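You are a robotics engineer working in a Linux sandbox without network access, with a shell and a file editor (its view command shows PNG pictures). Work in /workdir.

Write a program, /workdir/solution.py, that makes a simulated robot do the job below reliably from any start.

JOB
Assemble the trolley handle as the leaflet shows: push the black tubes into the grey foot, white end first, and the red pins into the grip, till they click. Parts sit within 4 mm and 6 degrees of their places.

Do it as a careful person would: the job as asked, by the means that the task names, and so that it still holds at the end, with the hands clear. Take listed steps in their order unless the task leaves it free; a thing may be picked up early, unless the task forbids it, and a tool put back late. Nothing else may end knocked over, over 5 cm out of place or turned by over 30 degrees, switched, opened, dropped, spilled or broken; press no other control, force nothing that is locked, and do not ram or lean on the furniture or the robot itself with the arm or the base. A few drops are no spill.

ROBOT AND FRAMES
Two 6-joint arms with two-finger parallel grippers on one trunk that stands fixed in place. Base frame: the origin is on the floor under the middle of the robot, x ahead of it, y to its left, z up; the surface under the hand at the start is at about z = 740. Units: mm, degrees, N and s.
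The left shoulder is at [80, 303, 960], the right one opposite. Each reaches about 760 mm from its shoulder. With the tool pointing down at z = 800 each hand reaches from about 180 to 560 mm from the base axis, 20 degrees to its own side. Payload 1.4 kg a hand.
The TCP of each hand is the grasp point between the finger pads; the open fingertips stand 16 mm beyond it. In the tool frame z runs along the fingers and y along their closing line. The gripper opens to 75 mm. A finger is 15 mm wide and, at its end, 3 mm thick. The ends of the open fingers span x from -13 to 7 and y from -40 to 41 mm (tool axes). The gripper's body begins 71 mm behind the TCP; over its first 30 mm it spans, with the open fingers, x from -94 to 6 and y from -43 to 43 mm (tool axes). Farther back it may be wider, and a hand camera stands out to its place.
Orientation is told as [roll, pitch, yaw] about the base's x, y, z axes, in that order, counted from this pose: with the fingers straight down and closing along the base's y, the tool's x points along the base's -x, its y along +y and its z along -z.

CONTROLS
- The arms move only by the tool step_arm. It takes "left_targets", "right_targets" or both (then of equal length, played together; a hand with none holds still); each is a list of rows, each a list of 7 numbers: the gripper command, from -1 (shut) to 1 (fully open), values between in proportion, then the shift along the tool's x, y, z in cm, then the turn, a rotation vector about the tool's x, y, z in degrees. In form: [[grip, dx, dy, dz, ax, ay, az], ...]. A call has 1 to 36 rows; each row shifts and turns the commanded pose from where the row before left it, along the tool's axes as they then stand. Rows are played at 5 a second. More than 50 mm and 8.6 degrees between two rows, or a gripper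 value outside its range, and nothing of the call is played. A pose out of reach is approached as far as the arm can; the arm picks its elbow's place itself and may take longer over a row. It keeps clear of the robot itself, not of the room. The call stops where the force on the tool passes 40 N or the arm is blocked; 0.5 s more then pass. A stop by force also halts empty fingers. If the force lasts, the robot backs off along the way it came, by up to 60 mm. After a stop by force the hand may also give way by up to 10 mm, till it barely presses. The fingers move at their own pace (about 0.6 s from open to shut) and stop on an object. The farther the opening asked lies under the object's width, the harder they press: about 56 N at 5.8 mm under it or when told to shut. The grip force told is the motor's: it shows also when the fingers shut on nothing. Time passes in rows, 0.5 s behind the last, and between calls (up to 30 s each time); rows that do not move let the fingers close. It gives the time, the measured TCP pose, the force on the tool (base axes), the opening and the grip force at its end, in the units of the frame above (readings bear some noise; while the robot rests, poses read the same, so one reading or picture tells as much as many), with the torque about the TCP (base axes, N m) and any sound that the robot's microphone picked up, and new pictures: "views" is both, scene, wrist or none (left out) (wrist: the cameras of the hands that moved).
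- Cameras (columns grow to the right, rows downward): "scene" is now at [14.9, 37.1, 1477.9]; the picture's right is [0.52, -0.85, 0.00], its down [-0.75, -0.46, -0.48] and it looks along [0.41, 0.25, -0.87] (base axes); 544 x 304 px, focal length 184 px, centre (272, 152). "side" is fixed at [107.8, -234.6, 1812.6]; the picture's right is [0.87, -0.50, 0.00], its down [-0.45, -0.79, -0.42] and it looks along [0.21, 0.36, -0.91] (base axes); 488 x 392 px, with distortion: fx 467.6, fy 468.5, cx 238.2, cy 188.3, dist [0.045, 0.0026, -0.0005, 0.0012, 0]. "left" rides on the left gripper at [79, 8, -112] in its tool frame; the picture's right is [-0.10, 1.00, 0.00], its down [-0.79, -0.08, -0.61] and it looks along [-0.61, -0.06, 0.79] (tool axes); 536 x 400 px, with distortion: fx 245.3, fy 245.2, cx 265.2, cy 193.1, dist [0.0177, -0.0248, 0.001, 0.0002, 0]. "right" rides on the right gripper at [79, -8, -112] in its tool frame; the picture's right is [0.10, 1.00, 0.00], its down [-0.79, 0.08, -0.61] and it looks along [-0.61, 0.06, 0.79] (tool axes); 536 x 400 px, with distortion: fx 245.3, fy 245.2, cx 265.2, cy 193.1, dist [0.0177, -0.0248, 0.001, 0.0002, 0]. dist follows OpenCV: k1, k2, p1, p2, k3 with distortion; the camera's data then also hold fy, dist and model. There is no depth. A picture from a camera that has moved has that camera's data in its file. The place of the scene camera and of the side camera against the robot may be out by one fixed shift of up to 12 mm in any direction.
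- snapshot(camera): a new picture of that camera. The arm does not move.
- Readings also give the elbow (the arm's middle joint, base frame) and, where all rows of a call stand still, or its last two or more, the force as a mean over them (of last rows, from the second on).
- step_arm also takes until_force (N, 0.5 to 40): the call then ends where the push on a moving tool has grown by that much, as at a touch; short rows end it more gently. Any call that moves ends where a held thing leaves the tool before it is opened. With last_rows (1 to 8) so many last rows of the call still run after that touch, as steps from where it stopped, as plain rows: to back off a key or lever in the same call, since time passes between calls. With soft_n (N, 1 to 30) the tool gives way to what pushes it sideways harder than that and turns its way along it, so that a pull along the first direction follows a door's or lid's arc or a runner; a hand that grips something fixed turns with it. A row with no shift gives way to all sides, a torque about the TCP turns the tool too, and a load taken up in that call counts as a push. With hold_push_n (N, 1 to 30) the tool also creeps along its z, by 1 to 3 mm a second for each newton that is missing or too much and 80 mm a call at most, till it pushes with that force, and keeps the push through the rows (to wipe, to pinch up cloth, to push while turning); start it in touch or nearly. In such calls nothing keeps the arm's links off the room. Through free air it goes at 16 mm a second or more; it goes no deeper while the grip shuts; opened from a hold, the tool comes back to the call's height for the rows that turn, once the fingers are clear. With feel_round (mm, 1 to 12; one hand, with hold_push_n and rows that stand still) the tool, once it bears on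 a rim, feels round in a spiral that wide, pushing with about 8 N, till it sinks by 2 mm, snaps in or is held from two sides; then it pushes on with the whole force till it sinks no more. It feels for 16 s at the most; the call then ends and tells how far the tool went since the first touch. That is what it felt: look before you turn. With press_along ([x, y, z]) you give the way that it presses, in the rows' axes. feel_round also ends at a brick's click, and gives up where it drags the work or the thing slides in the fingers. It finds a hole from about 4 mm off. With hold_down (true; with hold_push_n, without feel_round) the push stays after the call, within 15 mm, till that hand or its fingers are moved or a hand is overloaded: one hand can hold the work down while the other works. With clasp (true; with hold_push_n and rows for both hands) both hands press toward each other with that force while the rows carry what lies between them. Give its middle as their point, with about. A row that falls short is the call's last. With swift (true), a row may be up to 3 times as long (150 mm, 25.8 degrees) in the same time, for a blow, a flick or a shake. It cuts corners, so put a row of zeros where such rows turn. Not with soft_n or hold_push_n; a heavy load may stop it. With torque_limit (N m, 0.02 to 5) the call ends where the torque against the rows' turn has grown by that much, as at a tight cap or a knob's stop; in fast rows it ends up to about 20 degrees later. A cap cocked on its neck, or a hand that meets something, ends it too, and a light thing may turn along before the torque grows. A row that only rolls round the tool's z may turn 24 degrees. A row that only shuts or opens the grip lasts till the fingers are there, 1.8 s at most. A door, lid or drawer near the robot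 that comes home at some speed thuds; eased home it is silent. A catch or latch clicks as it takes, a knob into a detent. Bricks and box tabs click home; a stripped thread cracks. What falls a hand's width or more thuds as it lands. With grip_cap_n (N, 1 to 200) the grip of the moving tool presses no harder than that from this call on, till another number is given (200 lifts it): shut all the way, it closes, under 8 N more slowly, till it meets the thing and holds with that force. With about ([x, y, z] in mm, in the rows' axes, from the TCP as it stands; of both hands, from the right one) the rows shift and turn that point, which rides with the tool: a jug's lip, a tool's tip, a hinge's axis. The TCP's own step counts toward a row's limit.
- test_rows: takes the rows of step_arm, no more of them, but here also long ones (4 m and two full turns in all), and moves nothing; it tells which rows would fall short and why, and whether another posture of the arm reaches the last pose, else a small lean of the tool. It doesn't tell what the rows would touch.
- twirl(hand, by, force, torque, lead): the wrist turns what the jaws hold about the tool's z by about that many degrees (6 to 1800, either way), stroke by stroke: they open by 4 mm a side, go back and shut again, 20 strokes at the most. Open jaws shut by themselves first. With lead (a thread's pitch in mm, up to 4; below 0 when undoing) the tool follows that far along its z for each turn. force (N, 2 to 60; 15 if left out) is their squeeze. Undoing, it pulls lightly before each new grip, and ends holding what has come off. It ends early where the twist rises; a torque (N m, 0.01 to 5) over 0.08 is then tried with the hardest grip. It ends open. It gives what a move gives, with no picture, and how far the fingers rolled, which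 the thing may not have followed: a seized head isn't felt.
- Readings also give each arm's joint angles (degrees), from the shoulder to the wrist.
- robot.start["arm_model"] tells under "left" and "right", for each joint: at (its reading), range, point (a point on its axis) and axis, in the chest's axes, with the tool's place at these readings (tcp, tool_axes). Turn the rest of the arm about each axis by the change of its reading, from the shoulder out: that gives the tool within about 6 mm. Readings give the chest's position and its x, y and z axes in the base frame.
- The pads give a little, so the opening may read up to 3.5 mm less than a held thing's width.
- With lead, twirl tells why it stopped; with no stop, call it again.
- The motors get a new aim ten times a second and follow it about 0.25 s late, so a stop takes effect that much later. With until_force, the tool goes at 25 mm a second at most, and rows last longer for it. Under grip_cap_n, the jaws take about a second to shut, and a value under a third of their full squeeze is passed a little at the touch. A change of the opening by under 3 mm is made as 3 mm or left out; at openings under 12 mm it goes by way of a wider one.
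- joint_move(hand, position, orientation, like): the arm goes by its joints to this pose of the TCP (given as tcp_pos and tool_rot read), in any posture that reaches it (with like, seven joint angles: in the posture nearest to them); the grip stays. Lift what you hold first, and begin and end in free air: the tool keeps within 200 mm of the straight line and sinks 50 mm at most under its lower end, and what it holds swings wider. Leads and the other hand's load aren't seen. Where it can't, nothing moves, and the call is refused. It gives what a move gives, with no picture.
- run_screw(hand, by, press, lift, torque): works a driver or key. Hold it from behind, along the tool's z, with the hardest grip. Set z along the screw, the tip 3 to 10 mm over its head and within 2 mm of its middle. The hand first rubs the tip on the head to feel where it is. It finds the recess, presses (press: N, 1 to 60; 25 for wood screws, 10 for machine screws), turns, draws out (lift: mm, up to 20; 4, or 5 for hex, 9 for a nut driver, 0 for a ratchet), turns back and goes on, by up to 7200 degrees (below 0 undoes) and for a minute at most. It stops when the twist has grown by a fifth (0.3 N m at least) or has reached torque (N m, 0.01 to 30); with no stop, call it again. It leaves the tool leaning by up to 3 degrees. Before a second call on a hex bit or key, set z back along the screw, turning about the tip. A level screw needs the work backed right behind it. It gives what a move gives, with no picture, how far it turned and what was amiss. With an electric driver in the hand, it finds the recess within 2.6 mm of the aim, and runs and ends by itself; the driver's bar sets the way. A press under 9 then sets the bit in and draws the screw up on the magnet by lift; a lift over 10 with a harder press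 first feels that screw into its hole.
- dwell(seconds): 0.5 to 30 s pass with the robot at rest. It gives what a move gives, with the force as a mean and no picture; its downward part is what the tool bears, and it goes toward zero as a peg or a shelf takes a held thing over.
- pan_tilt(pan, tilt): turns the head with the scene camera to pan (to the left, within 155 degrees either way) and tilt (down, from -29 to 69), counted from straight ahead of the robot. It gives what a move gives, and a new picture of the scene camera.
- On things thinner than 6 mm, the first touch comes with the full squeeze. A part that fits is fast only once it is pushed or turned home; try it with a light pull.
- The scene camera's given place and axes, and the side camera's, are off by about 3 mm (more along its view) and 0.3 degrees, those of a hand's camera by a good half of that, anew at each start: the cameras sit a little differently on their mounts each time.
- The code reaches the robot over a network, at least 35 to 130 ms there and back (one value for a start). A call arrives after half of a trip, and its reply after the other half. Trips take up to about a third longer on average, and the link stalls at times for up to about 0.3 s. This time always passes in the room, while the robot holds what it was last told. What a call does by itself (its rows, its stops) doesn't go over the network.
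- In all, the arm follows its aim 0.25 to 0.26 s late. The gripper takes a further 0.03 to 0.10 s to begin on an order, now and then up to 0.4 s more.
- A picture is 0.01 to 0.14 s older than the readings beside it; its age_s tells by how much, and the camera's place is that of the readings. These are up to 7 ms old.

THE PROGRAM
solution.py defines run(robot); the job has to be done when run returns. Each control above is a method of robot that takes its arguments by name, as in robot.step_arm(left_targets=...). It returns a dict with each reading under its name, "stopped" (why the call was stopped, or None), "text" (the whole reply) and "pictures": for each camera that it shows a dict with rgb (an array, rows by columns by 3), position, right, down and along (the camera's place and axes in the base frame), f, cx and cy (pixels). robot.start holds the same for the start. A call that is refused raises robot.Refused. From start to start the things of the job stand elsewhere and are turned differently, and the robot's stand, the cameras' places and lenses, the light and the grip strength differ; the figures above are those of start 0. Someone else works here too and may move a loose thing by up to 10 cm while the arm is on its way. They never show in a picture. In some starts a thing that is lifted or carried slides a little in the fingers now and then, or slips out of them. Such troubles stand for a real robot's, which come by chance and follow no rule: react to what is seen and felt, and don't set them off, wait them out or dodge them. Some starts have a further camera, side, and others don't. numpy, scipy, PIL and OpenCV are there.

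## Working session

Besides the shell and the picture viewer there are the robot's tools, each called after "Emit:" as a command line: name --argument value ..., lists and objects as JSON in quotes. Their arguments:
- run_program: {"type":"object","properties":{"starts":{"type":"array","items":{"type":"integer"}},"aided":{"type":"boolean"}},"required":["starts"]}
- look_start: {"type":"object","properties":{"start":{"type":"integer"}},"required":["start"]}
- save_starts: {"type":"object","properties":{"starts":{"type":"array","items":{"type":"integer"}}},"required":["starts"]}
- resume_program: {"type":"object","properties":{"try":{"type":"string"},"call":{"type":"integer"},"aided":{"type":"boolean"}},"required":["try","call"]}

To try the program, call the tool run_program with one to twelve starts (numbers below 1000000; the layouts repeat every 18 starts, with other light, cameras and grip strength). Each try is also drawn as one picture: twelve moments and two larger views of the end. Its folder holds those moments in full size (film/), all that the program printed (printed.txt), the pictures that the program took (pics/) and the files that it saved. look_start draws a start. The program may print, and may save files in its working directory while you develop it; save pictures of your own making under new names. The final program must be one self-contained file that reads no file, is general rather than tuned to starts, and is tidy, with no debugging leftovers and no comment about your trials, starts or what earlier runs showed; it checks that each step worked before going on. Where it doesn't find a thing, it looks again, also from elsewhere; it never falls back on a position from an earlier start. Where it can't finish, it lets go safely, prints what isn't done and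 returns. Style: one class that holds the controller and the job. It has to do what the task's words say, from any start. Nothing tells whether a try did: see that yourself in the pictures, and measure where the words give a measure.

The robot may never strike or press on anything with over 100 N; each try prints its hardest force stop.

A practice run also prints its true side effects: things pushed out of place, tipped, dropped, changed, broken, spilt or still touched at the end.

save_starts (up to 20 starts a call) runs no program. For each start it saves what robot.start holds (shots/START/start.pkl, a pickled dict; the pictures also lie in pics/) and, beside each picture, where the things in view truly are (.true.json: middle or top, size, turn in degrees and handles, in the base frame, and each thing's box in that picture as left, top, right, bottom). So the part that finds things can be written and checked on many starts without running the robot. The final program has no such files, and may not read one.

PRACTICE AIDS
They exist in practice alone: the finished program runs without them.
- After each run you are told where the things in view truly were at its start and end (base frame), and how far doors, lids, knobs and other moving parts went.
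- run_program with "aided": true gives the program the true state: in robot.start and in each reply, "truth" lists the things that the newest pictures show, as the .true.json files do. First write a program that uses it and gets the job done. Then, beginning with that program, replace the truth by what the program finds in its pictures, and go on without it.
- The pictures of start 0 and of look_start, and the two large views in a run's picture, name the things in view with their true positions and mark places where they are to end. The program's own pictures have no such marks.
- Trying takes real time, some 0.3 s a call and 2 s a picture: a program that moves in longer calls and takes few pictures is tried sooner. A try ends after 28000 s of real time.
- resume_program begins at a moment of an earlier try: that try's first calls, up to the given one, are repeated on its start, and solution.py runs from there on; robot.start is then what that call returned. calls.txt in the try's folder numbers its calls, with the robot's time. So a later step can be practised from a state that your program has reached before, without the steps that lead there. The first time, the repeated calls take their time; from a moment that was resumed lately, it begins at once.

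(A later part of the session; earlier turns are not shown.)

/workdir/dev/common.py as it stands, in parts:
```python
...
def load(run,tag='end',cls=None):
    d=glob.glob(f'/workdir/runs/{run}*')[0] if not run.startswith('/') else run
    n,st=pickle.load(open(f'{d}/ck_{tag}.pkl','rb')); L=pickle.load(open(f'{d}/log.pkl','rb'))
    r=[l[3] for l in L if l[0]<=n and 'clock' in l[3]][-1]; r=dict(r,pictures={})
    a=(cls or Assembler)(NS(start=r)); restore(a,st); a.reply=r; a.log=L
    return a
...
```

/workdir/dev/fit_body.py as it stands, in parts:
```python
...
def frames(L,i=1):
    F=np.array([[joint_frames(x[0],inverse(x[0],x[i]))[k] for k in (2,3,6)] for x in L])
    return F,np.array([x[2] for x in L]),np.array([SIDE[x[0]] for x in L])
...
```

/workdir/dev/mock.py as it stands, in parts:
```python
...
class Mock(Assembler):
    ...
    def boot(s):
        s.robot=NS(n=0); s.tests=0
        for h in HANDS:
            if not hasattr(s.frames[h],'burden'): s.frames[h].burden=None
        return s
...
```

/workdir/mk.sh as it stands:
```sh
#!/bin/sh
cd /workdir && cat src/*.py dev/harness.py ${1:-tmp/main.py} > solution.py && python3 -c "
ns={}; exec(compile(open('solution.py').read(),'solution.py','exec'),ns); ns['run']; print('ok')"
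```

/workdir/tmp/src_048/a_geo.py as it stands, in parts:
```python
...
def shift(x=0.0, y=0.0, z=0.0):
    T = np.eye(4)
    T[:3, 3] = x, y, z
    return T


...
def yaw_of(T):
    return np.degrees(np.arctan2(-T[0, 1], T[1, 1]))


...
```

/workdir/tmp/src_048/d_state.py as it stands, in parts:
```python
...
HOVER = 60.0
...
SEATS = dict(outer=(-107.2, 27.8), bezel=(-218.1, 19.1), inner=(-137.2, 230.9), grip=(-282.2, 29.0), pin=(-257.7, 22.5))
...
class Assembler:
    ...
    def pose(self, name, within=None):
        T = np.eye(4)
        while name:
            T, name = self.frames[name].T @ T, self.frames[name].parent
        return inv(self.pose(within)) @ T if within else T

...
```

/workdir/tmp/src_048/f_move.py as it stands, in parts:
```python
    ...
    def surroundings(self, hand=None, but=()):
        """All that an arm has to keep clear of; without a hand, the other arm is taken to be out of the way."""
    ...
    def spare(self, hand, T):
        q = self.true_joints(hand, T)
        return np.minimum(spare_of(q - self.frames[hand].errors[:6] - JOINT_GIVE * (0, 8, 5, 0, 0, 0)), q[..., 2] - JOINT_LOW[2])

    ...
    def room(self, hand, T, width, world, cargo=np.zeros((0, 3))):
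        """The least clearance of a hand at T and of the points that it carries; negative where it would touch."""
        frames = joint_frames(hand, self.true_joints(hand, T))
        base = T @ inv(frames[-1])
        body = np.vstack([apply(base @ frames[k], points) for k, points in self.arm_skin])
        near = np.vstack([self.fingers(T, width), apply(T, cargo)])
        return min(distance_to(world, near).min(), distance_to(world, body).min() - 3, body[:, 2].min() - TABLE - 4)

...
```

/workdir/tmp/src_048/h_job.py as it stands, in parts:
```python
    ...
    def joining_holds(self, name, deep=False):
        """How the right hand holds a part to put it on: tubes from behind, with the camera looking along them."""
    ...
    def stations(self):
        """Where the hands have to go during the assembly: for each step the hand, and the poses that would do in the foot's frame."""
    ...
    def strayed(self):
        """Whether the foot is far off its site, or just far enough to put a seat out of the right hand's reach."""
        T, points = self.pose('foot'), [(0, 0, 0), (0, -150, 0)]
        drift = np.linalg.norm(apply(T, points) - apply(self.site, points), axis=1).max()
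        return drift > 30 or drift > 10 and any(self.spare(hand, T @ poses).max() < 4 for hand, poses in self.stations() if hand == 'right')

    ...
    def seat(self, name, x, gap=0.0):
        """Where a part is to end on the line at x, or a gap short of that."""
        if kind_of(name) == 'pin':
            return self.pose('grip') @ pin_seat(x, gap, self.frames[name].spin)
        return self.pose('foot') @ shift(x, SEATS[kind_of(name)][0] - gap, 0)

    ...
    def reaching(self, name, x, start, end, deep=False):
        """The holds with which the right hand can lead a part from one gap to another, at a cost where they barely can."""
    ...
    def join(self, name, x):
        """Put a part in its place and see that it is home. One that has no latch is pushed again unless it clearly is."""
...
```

View /workdir/tmp/v215.png

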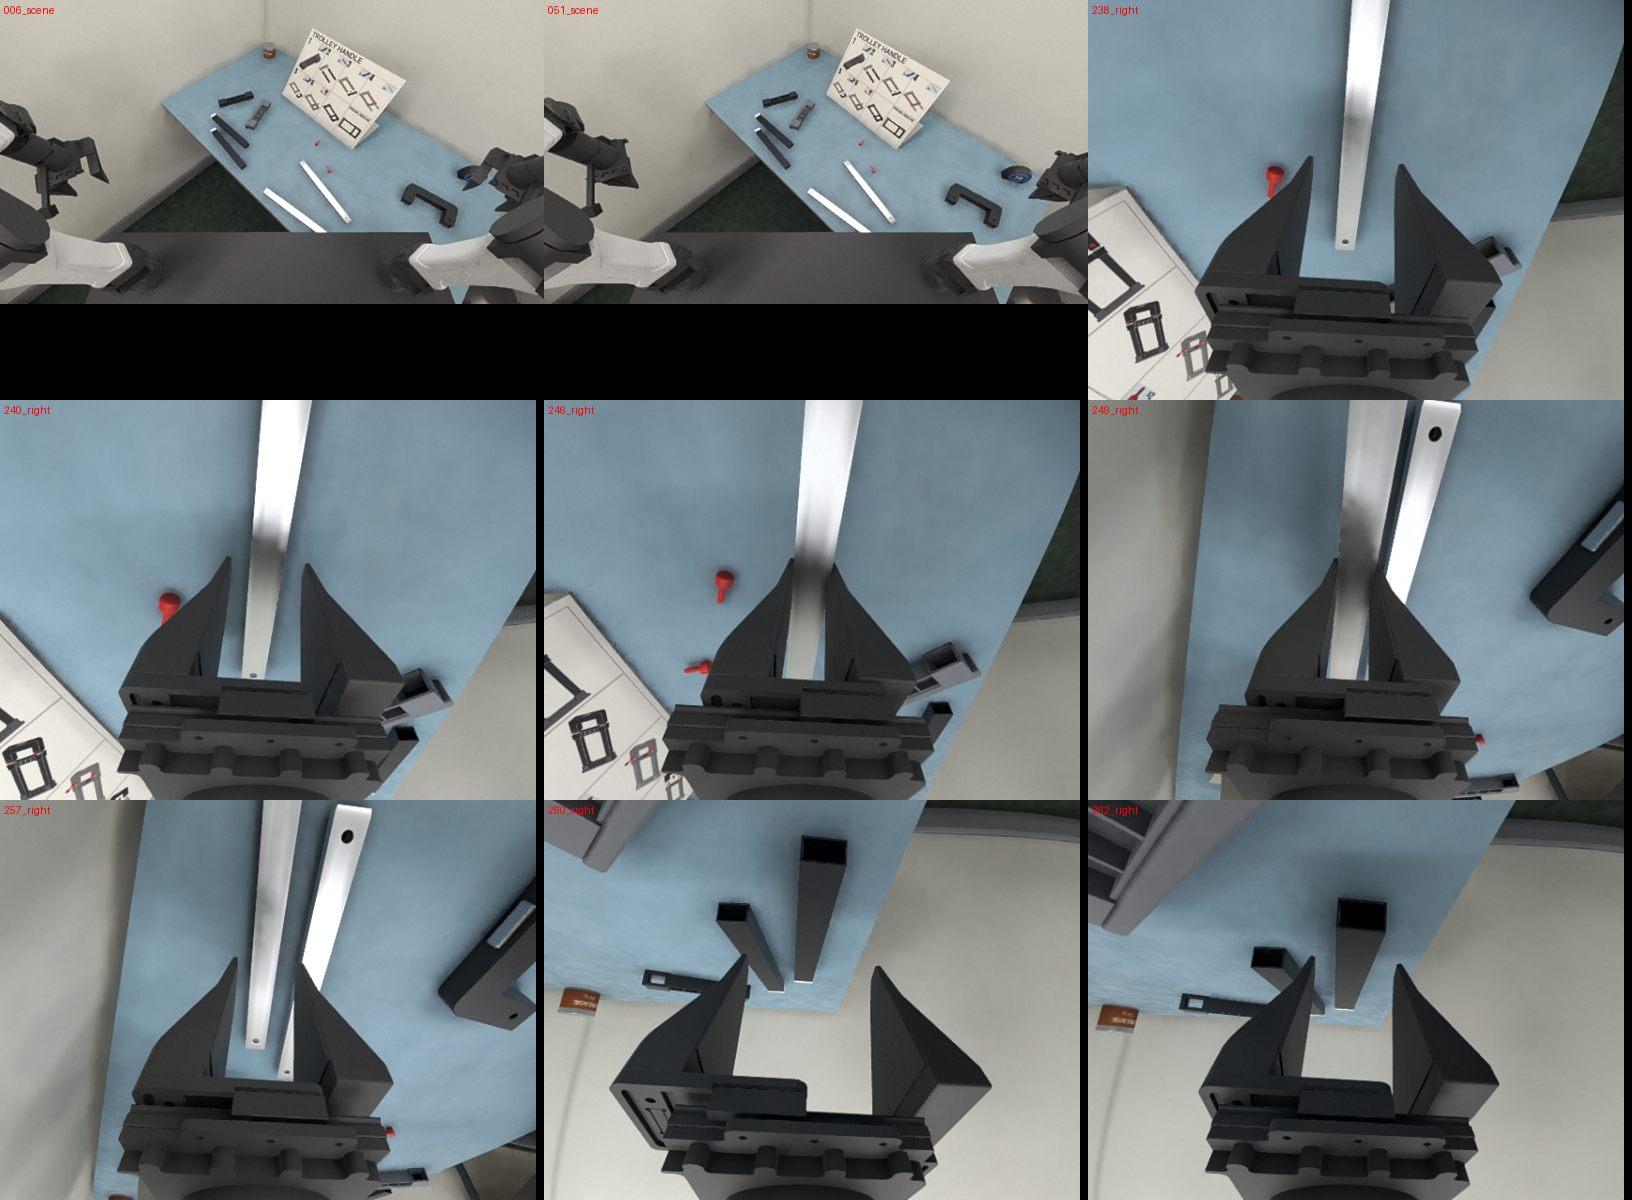

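```bash
cd /workdir && cat tmp/main.py; cat src/f_move.py | sed -n 1,400p | grep -n "def surroundings" -A 150; grep -n "def load" -A 14 dev/*.py | head -40
```

```text
traced(Assembler, ['survey', 'search', 'grasp', 'release', 'shift_part', 'overview', 'fetch', 'recover', 'join', 'engage', 'slide', 'push_home', 'snap_home', 'set_command', 'inspect', 'drag', 'set_free', 'put_aside', 'bring_back'])
class Dbg:
    def shove(a, name, x, gap, force, *r):
        d = _shove(a, name, x, gap, force, *r); status(a, name, x, f'shove {gap:.0f} {force}'); return d
    def press(a, T, line, stroke, force, *r):
        _press(a, T, line, stroke, force, *r)
        if r: note(f'press [{a.robot.n}]', force, 'skew', r[0] * 100, 'stroke %.1f' % stroke, 'tips', apply(inv(line) @ a.pose('right'), (0, 0, 16)), 'SNAP' * a.snapped)
    def watch(a, name):
        _watch(a, name); truth_rel(a, name, 0)
    def review(a, name):
        g = _review(a, name); note('review', name, round(g, 1)); truth_rel(a, name, 0); return g
_shove, _watch, _press, _review = Assembler.shove, Assembler.watch, Assembler.press, Assembler.review
Assembler.shove, Assembler.watch, Assembler.press, Assembler.review = Dbg.shove, Dbg.watch, Dbg.press, Dbg.review
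def must(a, *args):
    if not a.attempt(*args): raise Trouble('gave up')
_pr = print
def print(*x):
    _pr(*x)
    if sys.exc_info()[0]: note('   at', sys.exc_info()[0].__name__, ' > '.join(f'{f.name}:{f.lineno}' for f in traceback.extract_tb(sys.exc_info()[2]) if f.name != 'g'))
def body(a):
    if a.site is None:
        must(a, a.survey); checkpoint(a, 'survey')
        must(a, a.place_foot); note('site', a.site[:3, 3], yaw_of(a.site)); checkpoint(a, 'foot')
    for k, (kind, x) in enumerate(STEPS):
        if not any(a.frames[n].home and a.frames[n].line == x and kind_of(n) == kind for n in PARTS):
            must(a, a.fit_next, kind, x); checkpoint(a, f'{k}{kind}')
    must(a, a.inspect); checkpoint(a, 'inspect'); must(a, a.clear_hands); print('DONE')
def run(robot): drive(robot, body)
113:    def surroundings(self, hand=None, but=()):
114-        """All that an arm has to keep clear of; without a hand, the other arm is taken to be out of the way."""
115-        things = [apply(self.pose(name), solid) for name in self.known() if name not in but
116-                  for solid in self.frames[name].shape.bulk.solids]
117-        rest = [BASE_PLATE] + self.walls + (self.fixtures or [])
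118-        if hand:
119-            other = self.frames[OTHER[hand]]
120-            rest += [apply(self.pose(OTHER[hand]), solid) for solid in finger_solids(other.width) + PALM]
121-            base = self.pose(OTHER[hand] + ' base') @ inv(arm_base(OTHER[hand]))
122-            rest += [apply(base, solid) for solid in arm_solids(OTHER[hand], other.true_q)]
123-        return faces_of(things + rest, [0] * len(things) + [6] * len(rest))
124-
125-    def spare(self, hand, T):
126-        q = self.true_joints(hand, T)
127-        return np.minimum(spare_of(q - self.frames[hand].errors[:6] - JOINT_GIVE * (0, 8, 5, 0, 0, 0)), q[..., 2] - JOINT_LOW[2])
128-
129-    def fingers(self, T, width):
130-        return apply(T, self.finger_skin + np.sign(self.finger_skin) * (0, width / 2, 0))
131-
132-    def room(self, hand, T, width, world, cargo=np.zeros((0, 3))):
133-        """The least clearance of a hand at T and of the points that it carries; negative where it would touch."""
134-        frames = joint_frames(hand, self.true_joints(hand, T))
135-        base = T @ inv(frames[-1])
136-        body = np.vstack([apply(base @ frames[k], points) for k, points in self.arm_skin])
137-        near = np.vstack([self.fingers(T, width), apply(T, cargo)])
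138-        return min(distance_to(world, near).min(), distance_to(world, body).min() - 3, body[:, 2].min() - TABLE - 4)
139-
140-    def allowed(self, hand, poses):
141-        """Whether the robot would lead a hand through these poses without stopping short of its own body."""
142-        path = self.commands(hand, poses)[0][::-(len(poses) // 35 + 1)][::-1]
143-        way = [self.command[hand]] + [forward(hand, q) for q in path]
144-        return 'short' not in self.call('test_rows', **{hand + '_targets': [self.row(hand, A, B) for A, B in zip(way, way[1:])]})['text']
145-
146-    def routes(self, hand, start, T):
147-        """Stops that might lead a hand from one pose to another: plain ways at rising heights, then ways that turn the tool elsewhere."""
148-        ends, ready = [shift(max(NEAR_BODY - P[0, 3], 0)) @ drawn_in(hand, P) for P in (start, T)], ready_pose(hand, 0)
149-        plain = [[start, T], ends, [start, *ends, T], [start, ends[0], ready, ends[1], T], [ends[0], ready, ends[1]]]
150-        line = glide(hand, start, T)
151-        wide = [[start, shift(*(x, y * SIDE[hand], 0) - P[:3, 3]) @ P, T]
152-                for P in (T, line[len(line) // 2], start) for x in (300, 380) for y in (300, 150, 450)]
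153-        for lift, via in [*product((0, 30, 70, 140, 220), plain), *product((40, 100), wide)]:
154-            top = min(start[2, 3], T[2, 3]) + lift
155-            yield [start] + [shift(0, 0, max(top - P[2, 3], 0)) @ P for P in via] + [T]
156-
157-    def way_to(self, hand, T):
158-        """Legs of tool poses that lead to T over whatever lies between, or none."""
159-        load, start = self.load_of(hand), self.pose(hand)
160-        cargo = np.vstack([np.zeros((0, 3))] + [apply(self.pose(name, hand), self.frames[name].shape.skin) for name in load])
161-        world, width = self.surroundings(hand, load), self.frames[hand].width
162-        room = min(self.room(hand, end, width, world, cargo) for end in (start, T)) - 1
163-        spare = min(0, *(self.spare(hand, end) for end in (start, T))) - 1
164-        for margin, stops in product(sorted({min(room, 11), min(room, 4)}, reverse=True), self.routes(hand, start, T)):
165-            legs = [glide(hand, A, B) for A, B in zip(stops, stops[1:]) if np.abs(A - B).max() > 1e-3] or [[T]]
166-            poses = sum(legs, [])
167-            if (self.spare(hand, np.array(poses)).min() > spare and all(self.room(hand, P, width, world, cargo) > margin for P in poses)
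168-                    and self.allowed(hand, poses)):
169-                return [poses] if len(poses) < 34 else legs
170-        return []
171-
172-    def travel(self, hand, T, way=None):
173-        way = way or self.way_to(hand, T)
174-        if not way:
175-            raise Trouble('no free way for the %s hand' % hand)
176-        for leg in way:
177-            self.follow({hand: leg + [leg[-1]]})
178-
179-    def park(self, hand):
180-        if np.linalg.norm(self.pose(hand)[:3, 3] - PARKED[hand][:3]) > 50:
181-            self.travel(hand, pointing(*PARKED[hand]))
182-
183-    def make_way(self, hand):
184-        if not self.load_of(OTHER[hand]):
185-            self.park(OTHER[hand])
dev/common.py:43:def load(run,tag='end',cls=None):
dev/common.py-44-    d=glob.glob(f'/workdir/runs/{run}*')[0] if not run.startswith('/') else run
dev/common.py-45-    n,st=pickle.load(open(f'{d}/ck_{tag}.pkl','rb')); L=pickle.load(open(f'{d}/log.pkl','rb'))
dev/common.py-46-    r=[l[3] for l in L if l[0]<=n and 'clock' in l[3]][-1]; r=dict(r,pictures={})
dev/common.py-47-    a=(cls or Assembler)(NS(start=r)); restore(a,st); a.reply=r; a.log=L
dev/common.py-48-    return a
dev/common.py-49-class Done(BaseException): pass
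dev/common.py-50-class Replay:
dev/common.py-51-    """plays back the logged replies of a run, with its pictures"""
dev/common.py-52-    Refused=Exception
dev/common.py-53-    def __init__(s,run,stop=10**9):
dev/common.py-54-        from PIL import Image
dev/common.py-55-        s.d=glob.glob(f'/workdir/runs/{run}')[0]; s.L=pickle.load(open(f'{s.d}/log.pkl','rb')); s.i=0; s.stop=stop; s.n=s.L[0][0]; s.files={}
dev/common.py-56-        for cam in ('left','right','scene','side'):
dev/common.py-57-            idx=[i for i,l in enumerate(s.L) if cam in l[3].get('pictures',{})]; fs=sorted(glob.glob(f'{s.d}/pics/*_{cam}.png'),key=lambda f:int(f.split('/')[-1].split('_')[0]))
```

```bash
cd /workdir && cp solution.py tmp/solution_048.py && ./mk.sh && sed -n 57,90p dev/common.py
```

```text
ok
            idx=[i for i,l in enumerate(s.L) if cam in l[3].get('pictures',{})]; fs=sorted(glob.glob(f'{s.d}/pics/*_{cam}.png'),key=lambda f:int(f.split('/')[-1].split('_')[0]))
            for i,f in zip(idx[::-1],fs[::-1]): s.files[i,cam]=f
        s.start=s.get(0)
    def get(s,i):
        r=s.L[i][3]
        return {**r,'pictures':{c:{**p,'rgb':cv2.imread(s.files[i,c])[...,::-1].copy()} for c,p in r.get('pictures',{}).items() if (i,c) in s.files}}
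    def __getattr__(s,name):
        def call(**kw):
            s.i+=1
            if s.i>=len(s.L) or s.L[s.i][0]>s.stop: raise Done()
            if s.L[s.i][1]!=name: print('replay diverged at',s.L[s.i][0],name,s.L[s.i][1]); raise Done()
            s.n=s.L[s.i][0]
            return s.get(s.i)
        return call
def replay(run,stop=10**9,hook=None):
    """run that try's own solution.py on its logged replies; hook(ns) may patch it first. Gives the namespace, with the controller as A"""
    R=Replay(run,stop); ns={}; src=open(f'{R.d}/solution.py').read(); exec(compile(src,f'{R.d}/solution.py','exec'),ns)
    init=ns['Assembler'].__init__
    def keep(a,robot): ns['A']=a; init(a,robot)
    ns['Assembler'].__init__=keep; ns['checkpoint']=lambda *a:None; ns['R']=R
    if hook: hook(ns)
    cwd=os.getcwd(); os.makedirs('/tmp/rp',exist_ok=True); os.chdir('/tmp/rp')
    try: ns['run'](R)
    except Done: pass
    os.chdir(cwd); return ns
```

Emit:
run_program --starts '[217,215]'

```text
start 217: the program ran to its end; ended at 1912 s after 1330 calls; force stops 0; side effects: none; picture: runs/049_start217/film.png
truly, at the start (base frame, mm): handle foot middle [491.0, 398.0, 753.0], turned -16.0 degrees; guide bezel middle [458.0, 533.0, 753.0], turned -6.0 degrees; inner tube middle [297.0, -14.0, 747.0], turned 9.0 degrees; inner tube middle [354.0, -50.0, 747.0], turned 0.0 degrees; hand grip middle [476.0, 44.0, 753.0], turned -93.0 degrees; outer tube middle [288.0, 354.0, 749.0], turned 8.0 degrees; outer tube middle [354.0, 338.0, 749.0], turned 3.0 degrees; lock pin middle [531.0, -208.0, 748.0], turned -173.0 degrees; lock pin middle [412.0, -120.0, 748.0], turned 177.0 degrees; pin block middle [328.0, -265.0, 750.0], turned -90.0 degrees
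truly, at the end (base frame, mm): handle foot middle [473.0, 160.0, 753.0], turned 7.0 degrees; guide bezel middle [497.0, -55.0, 753.0], turned 6.0 degrees; inner tube middle [459.0, -241.0, 747.0], turned 172.0 degrees; inner tube middle [424.0, 17.0, 753.0], turned 6.0 degrees; hand grip middle [440.0, -438.0, 753.0], turned -85.0 degrees; outer tube middle [549.0, 61.0, 753.0], turned 7.0 degrees; outer tube middle [420.0, 47.0, 753.0], turned 7.0 degrees; lock pin middle [336.0, -188.0, 746.0], turned 122.0 degrees; lock pin middle [318.0, -345.0, 746.0], turned 117.0 degrees; pin block middle [328.0, -265.0, 750.0], turned -90.0 degrees; tape measure middle [840.0, -400.0, 773.0], turned -65.0 degrees
Trouble: cannot get the inner 2 into the right hand
Trouble: stopped in row 6 (right hand): the held thing left the tool; the commanded pose is now the measured one
Trouble: cannot get the inner 2 into the right hand
Trouble: cannot get the inner 2 into the right hand
Trouble: stopped in row 6 (right hand): the held thing left the tool; the commanded pose is now the measured one
Trouble: cannot get the inner 2 into the right hand
Trouble: cannot get the inner 2 into the right hand
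Trouble: cannot get the inner 2 into the right hand
Trouble: cannot get the inner 2 into the right hand
Trouble: cannot get the inner 2 into the right hand
EXC Trouble('gave up') drive:2137 > body:2179 > must:2168

start 215: the program ran to its end; ended at 1351 s after 852 calls; force stops 0; side effects: none; picture: runs/049_start215/film.png
truly, at the start (base frame, mm): handle foot middle [687.0, 54.0, 753.0], turned -26.0 degrees; guide bezel middle [781.0, 163.0, 753.0], turned -68.0 degrees; inner tube middle [247.0, -85.0, 747.0], turned -38.0 degrees; inner tube middle [332.0, -188.0, 747.0], turned -59.0 degrees; hand grip middle [278.0, -545.0, 753.0], turned -36.0 degrees; outer tube middle [513.0, 173.0, 749.0], turned -51.0 degrees; outer tube middle [602.0, 176.0, 749.0], turned -45.0 degrees; lock pin middle [538.0, -194.0, 748.0], turned 140.0 degrees; lock pin middle [416.0, -220.0, 748.0], turned -164.0 degrees
truly, at the end (base frame, mm): handle foot middle [426.0, 17.0, 753.0], turned -10.0 degrees; guide bezel middle [388.0, -199.0, 753.0], turned -11.0 degrees; inner tube middle [466.0, -129.0, 753.0], turned -10.0 degrees; inner tube middle [338.0, -107.0, 753.0], turned -10.0 degrees; hand grip middle [377.0, -261.0, 753.0], turned -100.0 degrees; outer tube middle [343.0, -77.0, 753.0], turned -10.0 degrees; outer tube middle [471.0, -100.0, 753.0], turned -10.0 degrees; lock pin middle [446.0, -248.0, 760.0], turned -100.0 degrees; lock pin middle [317.0, -225.0, 760.0], turned -77.0 degrees; tape measure middle [382.0, -735.0, 773.0], turned -110.0 degrees; pin block middle [115.0, -278.0, 750.0], turned -135.0 degrees
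DONE
```

```bash
cd /workdir && cp tmp/solution_048.py solution.py
awk '/CK 3inner/{f=1} f' runs/049_start217/notes.txt | cut -c1-200 | head -150
```

```text
CK 3inner call 369 t 630.7
[369 631s] join inner 2 65.0
[369 631s] put_aside pin 2
[369 631s] shift_part right pin 2
[371 635s] grasp right pin 2
[385 657s] release right
[389 662s] fetch inner 2
[440 672s] shift_part right inner 2
[440 672s] grasp right inner 2
[455 701s] release right
[459 706s] shift_part right inner 2
[459 706s] grasp right inner 2
[473 724s] release right
[477 730s] shift_part right inner 2
[477 730s] grasp right inner 2
[491 749s] release right
[495 755s] shift_part right inner 2
[495 755s] grasp right inner 2
[509 775s] release right
[513 781s] shift_part right inner 2
[513 781s] grasp right inner 2
[527 801s] release right
PRINT Trouble: cannot get the inner 2 into the right hand
   at Trouble attempt:2037 > fit_next:2058 > join:2005 > enter:1961 > fetch:1762
[531 806s] recover
[531 806s] search
[535 813s] join inner 2 65.0
[535 813s] fetch inner 2
[535 813s] shift_part right inner 2
[535 813s] grasp right inner 2
[550 836s] release right
[554 842s] shift_part right inner 2
[554 842s] grasp right inner 2
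PRINT Trouble: stopped in row 6 (right hand): the held thing left the tool; the commanded pose is now the measured one
   at Trouble attempt:2037 > fit_next:2058 > join:2005 > enter:1961 > fetch:1759 > relocate:1590 > shift_part:1512 > lift:1454 > move:1174 > follow:1161 > send:1111 > step:1134
[562 852s] recover
[562 852s] release right
[564 856s] set_command right
[565 857s] set_command left
[566 858s] search
[569 862s] join inner 2 65.0
[569 862s] fetch inner 2
[569 862s] shift_part right inner 2
[569 862s] grasp right inner 2
[583 884s] release right
[587 889s] shift_part right inner 2
[587 889s] grasp right inner 2
[602 908s] release right
[606 914s] shift_part right inner 2
[606 914s] grasp right inner 2
[620 933s] release right
[624 939s] shift_part right inner 2
[624 939s] grasp right inner 2
[639 960s] release right
[664 975s] shift_part right inner 2
[664 975s] grasp right inner 2
[678 1001s] release right
PRINT Trouble: cannot get the inner 2 into the right hand
   at Trouble attempt:2037 > fit_next:2058 > join:2005 > enter:1961 > fetch:1762
[682 1007s] recover
[682 1007s] search
[686 1013s] join inner 2 65.0
[686 1013s] fetch inner 2
[686 1013s] shift_part right inner 2
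[686 1013s] grasp right inner 2
[701 1036s] release right
[705 1042s] shift_part right inner 2
[705 1042s] grasp right inner 2
[719 1060s] release right
[723 1065s] shift_part right inner 2
[723 1065s] grasp right inner 2
[737 1085s] release right
[741 1090s] shift_part right inner 2
[741 1090s] grasp right inner 2
[755 1110s] release right
[759 1116s] shift_part right inner 2
[759 1116s] grasp right inner 2
[773 1136s] release right
PRINT Trouble: cannot get the inner 2 into the right hand
   at Trouble attempt:2037 > fit_next:2058 > join:2005 > enter:1961 > fetch:1762
[777 1142s] recover
[777 1142s] search
[781 1149s] join inner 2 65.0
[781 1149s] fetch inner 2
[781 1149s] shift_part right inner 2
[781 1149s] grasp right inner 2
[795 1171s] release right
[799 1176s] shift_part right inner 2
[799 1176s] grasp right inner 2
PRINT Trouble: stopped in row 6 (right hand): the held thing left the tool; the commanded pose is now the measured one
   at Trouble attempt:2037 > fit_next:2058 > join:2005 > enter:1961 > fetch:1759 > relocate:1590 > shift_part:1512 > lift:1454 > move:1174 > follow:1161 > send:1111 > step:1134
[807 1186s] recover
[807 1186s] release right
[809 1190s] set_command right
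[810 1191s] set_command left
[811 1192s] search
[814 1196s] join inner 2 65.0
[814 1196s] fetch inner 2
[814 1196s] shift_part right inner 2
[814 1196s] grasp right inner 2
[828 1218s] release right
[832 1223s] shift_part right inner 2
[832 1223s] grasp right inner 2
[846 1241s] release right
[850 1247s] shift_part right inner 2
[850 1247s] grasp right inner 2
[864 1266s] release right
[868 1272s] shift_part right inner 2
[868 1272s] grasp right inner 2
[882 1292s] release right
[902 1308s] shift_part right inner 2
[902 1308s] grasp right inner 2
[916 1333s] release right
PRINT Trouble: cannot get the inner 2 into the right hand
   at Trouble attempt:2037 > fit_next:2058 > join:2005 > enter:1961 > fetch:1762
[920 1339s] recover
[920 1339s] search
[924 1345s] join inner 2 65.0
[924 1345s] fetch inner 2
[924 1345s] shift_part right inner 2
[924 1345s] grasp right inner 2
[938 1367s] release right
[942 1372s] shift_part right inner 2
[942 1372s] grasp right inner 2
[956 1390s] release right
[960 1396s] shift_part right inner 2
[960 1396s] grasp right inner 2
[974 1415s] release right
[978 1421s] shift_part right inner 2
[978 1421s] grasp right inner 2
[992 1441s] release right
[1012 1456s] shift_part right inner 2
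[1012 1456s] grasp right inner 2
[1026 1482s] release right
PRINT Trouble: cannot get the inner 2 into the right hand
   at Trouble attempt:2037 > fit_next:2058 > join:2005 > enter:1961 > fetch:1762
[1030 1487s] recover
[1030 1487s] search
[1034 1494s] join inner 2 65.0
[1034 1494s] fetch inner 2
[1034 1494s] shift_part right inner 2
[1034 1494s] grasp right inner 2
[1048 1515s] release right
[1052 1520s] shift_part right inner 2
[1052 1520s] grasp right inner 2
[1066 1538s] release right
[1070 1544s] shift_part right inner 2
[1070 1544s] grasp right inner 2
[1084 1564s] release right
[1088 1570s] shift_part right inner 2
```

View /workdir/runs/049_start217/film.png

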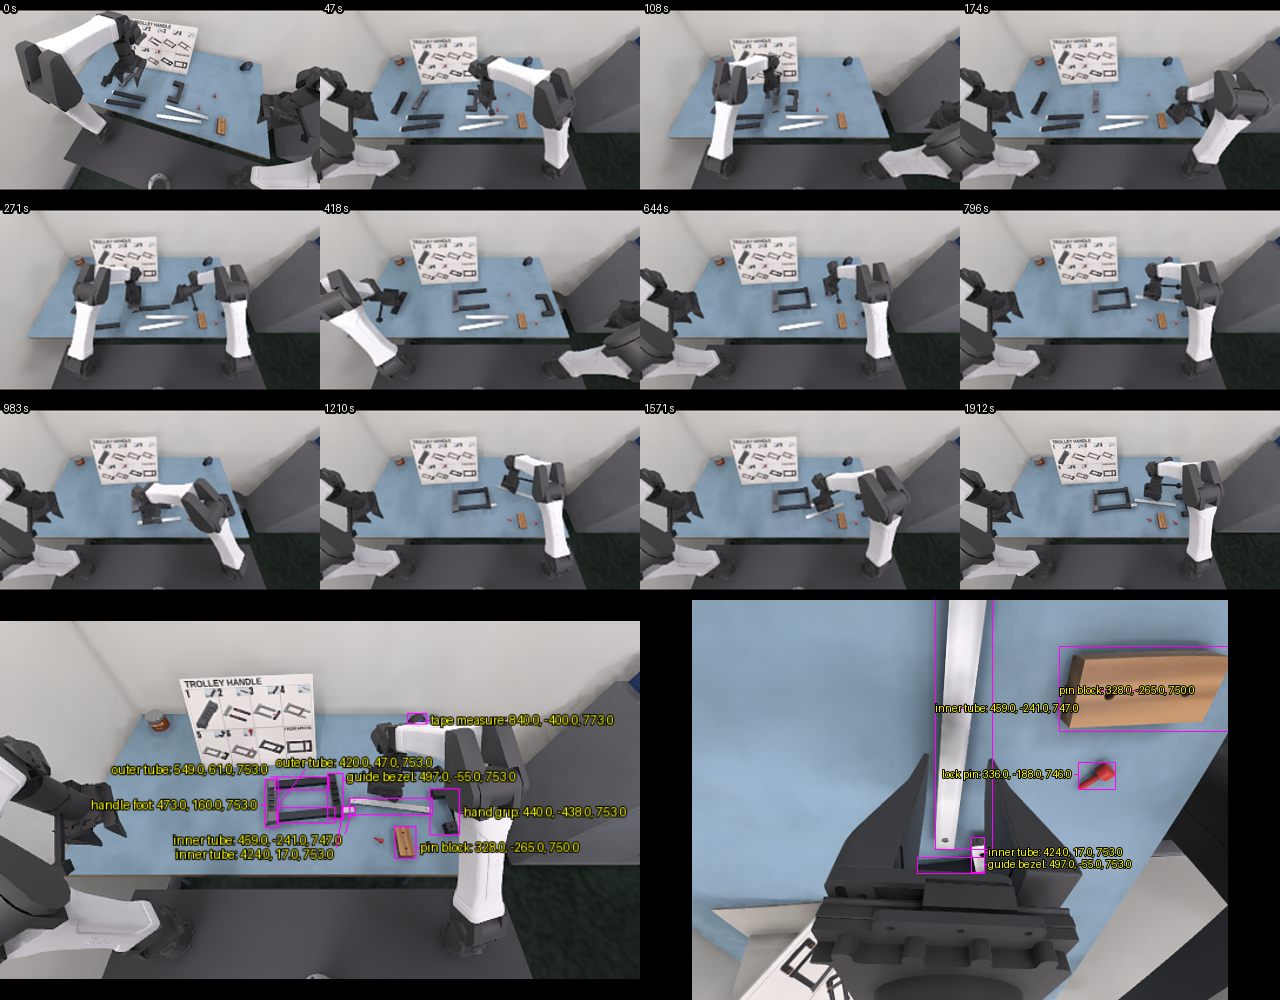

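```bash
cd /workdir && grep -n "site\|CK" runs/049_start217/notes.txt; cat > tmp/t17.py <<'E'
exec(open('/workdir/dev/mock.py').read())
w=lambda *a: sys.stdout.write(' '.join(map(str,a))+'\n')
for tag in ('foot','1outer','3inner','end'):
    a=load('049_start217',tag,Mock).boot(); a.failed_grasps=[]
    name='inner 2'; depth=SEATS['inner'][1]
    w(tag,'site',a.site[:3,3],yaw_of(a.site),'foot',a.pose('foot')[:3,3],round(yaw_of(a.pose('foot')),1),'tube',a.pose(name)[:3,3],round(yaw_of(a.pose(name))),'strayed',a.strayed(),'errs',a.frames['right'].errors[:6])
    way=np.array([shift(0,0,up)@a.seat(name,65,gap) for gap,up in ((depth+20,HOVER),(depth-30,0),(depth-30,HOVER))])
    w('  spare',[a.spare('right',way@h.G).round().tolist() for h in a.joining_holds(name)])
    hs=a.reaching(name,65,depth+20,depth-30); w('  holds',len(hs),[(round(h.G[1,3]),round(h.cost,1)) for h in hs])
    w('  stations',[(round(a.spare(h,a.site@p).max()),round(a.spare(h,a.pose('foot')@p).max())) for h,p in a.stations()])
    world=a.surroundings(None,[name]); now=a.pose(name)
    w('  now',[(round(a.spare('right',now@np.array([h.at,h.near,h.over])).min()),round(float(min(a.room('right',P,h.width+8,world) for P in now@np.array([h.at,h.near,h.over]))))) for h in hs])
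E
timeout 300 python3 tmp/t17.py; sed -n 1,24p src/d_state.py
```

```text
4:CK survey call 39 t 75.1
8:site [480. 165. 753.] 5.0
9:CK foot call 60 t 109.0
32:CK 0outer call 160 t 273.4
49:CK 1outer call 234 t 399.9
68:CK 2bezel call 303 t 515.6
92:CK 3inner call 369 t 630.7
294:CK end call 1330 t 1912.0
foot site [480. 165. 753.] 5.0 foot [478.5 163.3 753. ] 5.0 tube [304.1  -8.7 746.5] 9 strayed False errs [ 0.2 -0.3  0.4  0.1 -0.3 -3.1]
  spare [[5.0, 23.0, 12.0], [7.0, 22.0, 12.0], [8.0, 21.0, 9.0], [7.0, 16.0, 3.0], [-1.0, 19.0, 8.0], [4.0, 20.0, 9.0], [7.0, 20.0, 9.0], [7.0, 18.0, 6.0], [10.0, 26.0, 16.0], [10.0, 24.0, 13.0], [9.0, 20.0, 8.0], [6.0, 10.0, -9.0], [-12.0, 14.0, 3.0], [-2.0, 17.0, 6.0], [4.0, 19.0, 8.0], [7.0, 19.0, 7.0]]
  holds 13 [(6, np.float64(7.4)), (8, np.float64(7.3)), (11, np.float64(7.9)), (13, np.float64(11.3)), (-22, np.float64(11.2)), (-19, np.float64(10.7)), (-17, np.float64(11.9)), (36, np.float64(9.1)), (38, np.float64(9.8)), (41, np.float64(12.0)), (43, np.float64(21.5)), (-49, np.float64(16.0)), (-47, np.float64(15.6))]
  stations [(37, 37), (24, 24), (52, 52), (45, 45), (47, 47), (17, 19), (23, 25), (45, 45), (39, 40), (43, 44), (44, 45), (29, 28), (18, 20), (13, 14), (46, 47), (48, 49), (61, 60), (38, 37)]
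  now [(42, 18), (48, 19), (50, 21), (43, 23), (44, 18), (51, 19), (44, 19), (46, 20), (50, 23), (47, 24), (40, 24), (46, 14), (46, 15)]
1outer site [480. 165. 753.] 5.0 foot [479.3 168.4 753.4] 6.6 tube [304.7  -8.2 746.4] 9 strayed False errs [ 0.  -0.  -0.1  0.3 -0.2 -3.4]
  spare [[-8.0, 15.0, 4.0], [-8.0, 15.0, 3.0], [-5.0, 12.0, -8.0], [-8.0, 2.0, -8.0], [-9.0, 10.0, -8.0], [-8.0, 13.0, -1.0], [-8.0, 13.0, -4.0], [-8.0, 9.0, -8.0], [-1.0, 17.0, 8.0], [1.0, 15.0, 2.0], [-6.0, 8.0, -8.0], [-8.0, -8.0, -8.0], [-11.0, 0.0, -8.0], [-9.0, 9.0, -8.0], [-8.0, 13.0, -8.0], [-8.0, 12.0, -8.0]]
  holds 0 []
  stations [(37, 36), (24, 24), (51, 51), (45, 44), (47, 45), (16, 7), (23, 14), (45, 43), (39, 39), (43, 43), (44, 44), (29, 27), (17, 7), (13, 7), (46, 46), (48, 48), (61, 62), (37, 39)]
  now []
3inner site [480. 165. 753.] 5.0 foot [480.2 168.  753. ] 6.6 tube [305.2  -8.  746.4] 9 strayed False errs [ 0.1  0.1 -0.1  0.5 -0.3 -3.4]
  spare [[-8.0, 15.0, 2.0], [-8.0, 14.0, -2.0], [-8.0, 11.0, -8.0], [-8.0, -1.0, -8.0], [-10.0, 10.0, -8.0], [-8.0, 13.0, -8.0], [-8.0, 12.0, -8.0], [-8.0, 8.0, -8.0], [-8.0, 17.0, 6.0], [-5.0, 14.0, -4.0], [-8.0, 6.0, -8.0], [-8.0, -8.0, -8.0], [-12.0, 1.0, -8.0], [-9.0, 9.0, -8.0], [-8.0, 12.0, -8.0], [-8.0, 11.0, -8.0]]
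  holds 0 []
  stations [(37, 37), (24, 25), (51, 49), (45, 43), (47, 46), (17, 4), (23, 13), (45, 43), (39, 38), (43, 42), (44, 42), (29, 27), (18, 4), (13, 6), (46, 44), (48, 46), (60, 62), (37, 39)]
  now []
end site [480. 165. 753.] 5.0 foot [481.3 167.5 752.8] 6.8 tube [ 468.9 -235.4  746.5] -8 strayed False errs [ 0.2 -0.2 -0.2  0.6 -0.4 -3.3]
  spare [[-8.0, 14.0, 1.0], [-8.0, 14.0, -2.0], [-8.0, 11.0, -8.0], [-8.0, -1.0, -8.0], [-9.0, 10.0, -8.0], [-8.0, 13.0, -8.0], [-8.0, 12.0, -8.0], [-8.0, 8.0, -8.0], [-8.0, 16.0, 5.0], [-7.0, 14.0, -4.0], [-8.0, 6.0, -8.0], [-8.0, -8.0, -8.0], [-12.0, -1.0, -8.0], [-9.0, 9.0, -8.0], [-8.0, 12.0, -8.0], [-8.0, 11.0, -8.0]]
  holds 0 []
  stations [(37, 37), (24, 25), (52, 50), (45, 43), (47, 46), (19, 4), (25, 13), (46, 43), (39, 38), (43, 42), (45, 43), (29, 27), (19, 4), (14, 6), (46, 45), (48, 47), (60, 62), (37, 39)]
  now []


# ---------------------------------------------------------------- the controller and the job

PARTS = ('foot', 'outer 1', 'outer 2', 'bezel', 'inner 1', 'inner 2', 'grip', 'pin 1', 'pin 2')
THINGS = PARTS + ('block',)
ROW_UNITS = np.array([10, 10, 10, 1, 1, 1])
JOINT_FRICTION = np.array([0.17, 0.2, 0.33, 0.23, 0.32, 0.24])
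FRICTION_BY_LOAD = np.array([0, 0.057, 0, 0, 0, 0])
DROOP_BY_LOAD = np.array([0, 0.014, 0, 0, 0, 0])
MOST_BIAS = np.array([0.3, 0.6, 0.8, 0.6, 0.4, 0.4])
JOINT_SAG = np.array([0.0, -0.35, 0.6, 0.0, 0.0, 0.0])
JOINT_GIVE = np.array([0.05, 0.06, 0.06, 0.6, 0.5, 0.5])
JOINT_PLAY = np.array([0.06, 0.06, 0.06, 0.12, 0.12, 0.12])
FREE = 1e3
HOVER = 60.0
NEAR_BODY = 335.0
NARROW = 50.0
PARKED = dict(left=(260, 470, 950, 25, 10), right=(225, -545, 960, -42, 20))
WEIGHT = 0.7
HOLD_DOWN = 16.0
TRIES = 10

# Where a part can be gripped: x, y, the jaws' turn in the part's frame, and the width between the pads.
```

```bash
cd /workdir && sed -n 40,260p src/d_state.py; cat runs/048_start217/pics/803_right.json
```

```text
# For each kind of part: the y of its seat in the foot's frame, and how far it slides from the first touch to there.
SEATS = dict(outer=(-107.2, 27.8), bezel=(-218.1, 19.1), inner=(-137.2, 230.9), grip=(-282.2, 29.0), pin=(-257.7, 22.5))
STEPS = (('outer', -SOCKET), ('outer', SOCKET), ('bezel', 0), ('inner', -SOCKET), ('inner', SOCKET),
         ('grip', 0), ('pin', SOCKET), ('pin', -SOCKET))


class Trouble(Exception):
    """A step did not come out as planned."""


def friction(load):
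    """How far each joint trails its command under a load, in degrees."""
    return JOINT_FRICTION + FRICTION_BY_LOAD * np.abs(load)


def pin_seat(x, gap, spin):
    """A pin that stands in the grip's frame, a gap over its place."""
    return flat(x, 24.5, 6 + gap, spin) @ turn('x', -90)


def kind_of(name):
    return name.split()[0]


class Assembler:
    """Keeps one estimate of both arms' errors and of every part's pose, and builds the handle with it."""

    def __init__(self, robot):
        self.robot = robot
        self.reply = robot.start
        self.shapes = part_shapes()
        self.frames, self.P = {}, np.zeros((0, 0))
        self.command = {hand: read_pose(robot.start, hand) for hand in HANDS}
        self.grip = dict.fromkeys(HANDS, 1.0)
        self.views = {}
        self.mat = self.table = self.surveyed = np.zeros(GRID.shape[:2], np.uint8)
        self.walls, self.failed_grasps = [], []
        self.fixtures, self.site, self.snapped, self.troubled = None, None, False, False
        self.finger_skin = skin(finger_solids(0.1), 6)
        self.arm_skin = [(k, skin([solid], 22)) for k, solid in LOWER_ARM + [(6, solid) for solid in PALM]]
        for hand in HANDS:
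            self.add_frame(hand + ' base', None, arm_base(hand) @ from_twist([7, 0, -1, 0, -0.9, 0]), [11, 7, 4, 0.3, 0.4, 0.3])
            arm = self.add_frame(hand, hand + ' base', np.eye(4), np.r_[0.5, 0.5, 0.5, 3, 2, 3, 0.5 * JOINT_GIVE, JOINT_PLAY])
            arm.errors, arm.q = np.r_[JOINT_SAG, JOINT_GIVE, np.zeros(6)], inverse(hand, self.command[hand])
            arm.aim, arm.heading, arm.bias, arm.burden, arm.adrift = arm.q, np.zeros(6), np.zeros(6), None, False
            self.add_frame(hand + ' eye', hand, None, [1.5, 1.5, 1.5, 0.25, 0.25, 0.25])
        for name in THINGS:
            thing = self.add_frame(name, None, None, np.zeros(6))
            thing.shape, thing.seen, thing.missed, thing.facing = self.shapes[kind_of(name)], -1.0, -1.0, 0.0
            thing.line, thing.spin, thing.stiff, thing.home, thing.dropped = None, 0.0, 0.0, False, False
        self.take(robot.start)

    # ---- the estimate: a tree of frames with one covariance over all their errors

    def add_frame(self, name, parent, T, sigma):
        size, count = len(self.P), len(sigma)
        self.P = np.pad(self.P, (0, count))
        self.P[size:, size:] = np.diag(np.square(sigma))
        self.frames[name] = NS(parent=parent, T=T, slot=np.arange(size, size + count), rates=np.eye(6))
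        return self.frames[name]

    def pose(self, name, within=None):
        T = np.eye(4)
        while name:
            T, name = self.frames[name].T @ T, self.frames[name].parent
        return inv(self.pose(within)) @ T if within else T

    def rates(self, name, within=None):
        """How the frame's own twist, as seen from another frame, depends on all errors."""
        J, T, link = np.zeros((6, len(self.P))), np.eye(4), name
        while link:
            frame = self.frames[link]
            J[:, frame.slot] = adjoint(inv(T)) @ frame.rates
            T, link = frame.T @ T, frame.parent
        return J - adjoint(self.pose(within, name)) @ self.rates(within) if within else J

    def spread(self, name, within=None):
        J = self.rates(name, within)
        return J @ self.P @ J.T

    def fuse(self, J, information, pull):
        gain = self.P @ J.T @ np.linalg.inv(np.eye(len(J)) + information @ J @ self.P @ J.T)
        step = gain @ pull
        self.P = self.P - gain @ information @ J @ self.P
        self.P = (self.P + self.P.T) / 2
        for name, frame in self.frames.items():
            if name in HANDS:
                frame.errors = frame.errors + step[frame.slot]
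                self.pose_arm(name)
            elif frame.T is not None:
                frame.T = frame.T @ from_twist(step[frame.slot])

    def constrain(self, name, within, T, sigma):
        information = np.diag(1 / np.square(sigma, dtype=float))
        self.fuse(self.rates(name, within), information, information @ to_twist(inv(self.pose(name, within)) @ T))

    def loosen(self, name, sigma, about=np.eye(4)):
        slot, J = self.frames[name].slot, adjoint(about)
        self.P[np.ix_(slot, slot)] += J @ np.diag(np.square(sigma)) @ J.T

    def slacken(self, name, slide, pivot):
        """Allow for a held part's sliding and pivoting between the pads."""
        self.loosen(name, [slide, 0.1, slide, 0.1, pivot, 0.1], inv(self.frames[name].T) @ shift(0, 0, 10))

    def attach(self, name, parent):
        """Let a thing ride with another frame from now on."""
        frame, change = self.frames[name], np.eye(len(self.P))
        change[frame.slot] = self.rates(name, parent)
        frame.T, frame.parent = self.pose(name, parent), parent
        self.P = change @ self.P @ change.T

    def put(self, name, parent, T, sigma):
        """Forget where a thing was and set it anew."""
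        frame = self.frames[name]
        frame.T, frame.parent = T, parent
        self.P[frame.slot] = self.P[:, frame.slot] = 0
        self.loosen(name, sigma)

    def mount(self, name, T, sigma):
        """Set a part in the work: a pin rides with the grip, any other part with the foot."""
        parent = 'grip' if kind_of(name) == 'pin' else 'foot'
        self.put(name, parent, inv(self.pose(parent)) @ T, sigma)

    def lay(self, name, T, shift_sigma, turn_sigma):
        """Set a thing on the table. A pin may lie on its head alone or tipped onto its nose."""
        T = flat(T[0, 3], T[1, 3], TABLE + self.frames[name].shape.rest, yaw_of(T))
        self.put(name, None, T, [shift_sigma, shift_sigma, 0.15, 0.1, 0.2, turn_sigma])
        if kind_of(name) == 'pin':
            self.loosen(name, [0, 0, 0.2, 7, 0, 0], shift(0, -9, 0))

    def prop(self, name):
        """Let a part that has been laid across others rest on top of them, with its middle as low as can be. Tells whether it does."""
        thing = self.frames[name]
        points, floor = thing.shape.skin, np.zeros(len(thing.shape.skin))
        for other in set(self.known()) - {name}:
            over = distance_to(self.frames[other].shape.bulk, apply(self.pose(name, other), points) * (1, 1, 0)) < -2
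            floor = np.maximum(floor, over * (self.pose(other)[2, 3] + self.frames[other].shape.rest - TABLE))
        if floor.any():
            underside = np.c_[np.ones(len(floor)), points[:, 1], -points[:, 0]]
            rise, *slopes = linprog([1, 0, 0], -underside, -floor, bounds=[(0, None), (-0.3, 0.3), (-0.2, 0.2)]).x
            thing.T = thing.T @ from_twist([0, 0, rise, *np.degrees(slopes), 0])
            self.loosen(name, [6, 6, 3, 1.5, 4, 2])
        return floor.any()

    def pose_arm(self, hand):
        arm = self.frames[hand]
        offset, give, play = arm.errors.reshape(3, 6)
        arm.true_q = arm.q + offset + give * arm.load + play
        frames = joint_frames(hand, arm.true_q)
        J, back = jacobian(hand, frames), frames[-1][:3, :3].T
        J = np.vstack([np.radians(back @ J[:3]), back @ J[3:]])
        arm.T, arm.rates = inv(arm_base(hand)) @ frames[-1], np.hstack([J, J * arm.load, J])

    def take(self, reply):
        """Bring the estimate up to a reply of the robot."""
        self.reply = reply
        for hand in HANDS:
            arm, read = self.frames[hand], read_pose(reply, hand)
            q = inverse(hand, read)
            kept = np.exp(-np.linalg.norm(q - arm.q) / 20)
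            play = arm.slot[12:]
            arm.errors[12:] *= kept
            self.P[play] *= kept
            self.P[:, play] *= kept
            self.P[play, play] += (1 - kept ** 2) * JOINT_PLAY ** 2
            arm.q, arm.lead, arm.width = q, inverse(hand, self.command[hand]) - q, reply[hand + '_gripper_width']
            weight = own_weight(hand, joint_frames(hand, q))
            band = friction(weight) + 0.15
            arm.load = weight - JOINT_SPRING * (arm.lead - np.clip(arm.lead, -band, band))
            self.pose_arm(hand)
            if self.frames[hand + ' eye'].T is None and hand in reply['pictures']:
                self.frames[hand + ' eye'].T = inv(read) @ make_view(reply['pictures'][hand]).pose

    def known(self):
        return [name for name in THINGS if self.frames[self.root(name)].T is not None]

    def root(self, name):
        while self.frames[name].parent in THINGS:
            name = self.frames[name].parent
        return name

    def members(self, name):
        return [other for other in self.known() if self.root(other) == self.root(name)]

    def holder(self, name):
        return self.frames[self.root(name)].parent

    def loose(self, name):
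        return self.frames[name].parent is None and all(self.frames[other].parent != name for other in THINGS)
{"position": [366.3, 4.8, 890.9], "right": [-0.4172, 0.9088, -0.0044], "down": [0.4542, 0.2126, 0.8651], "along": [0.7872, 0.359, -0.5015], "f": 245.3, "cx": 265.2, "cy": 193.1, "fy": 245.2, "dist": [0.0177, -0.0248, 0.001, 0.0002, 0], "model": "radial", "age_s": 0.029}
```

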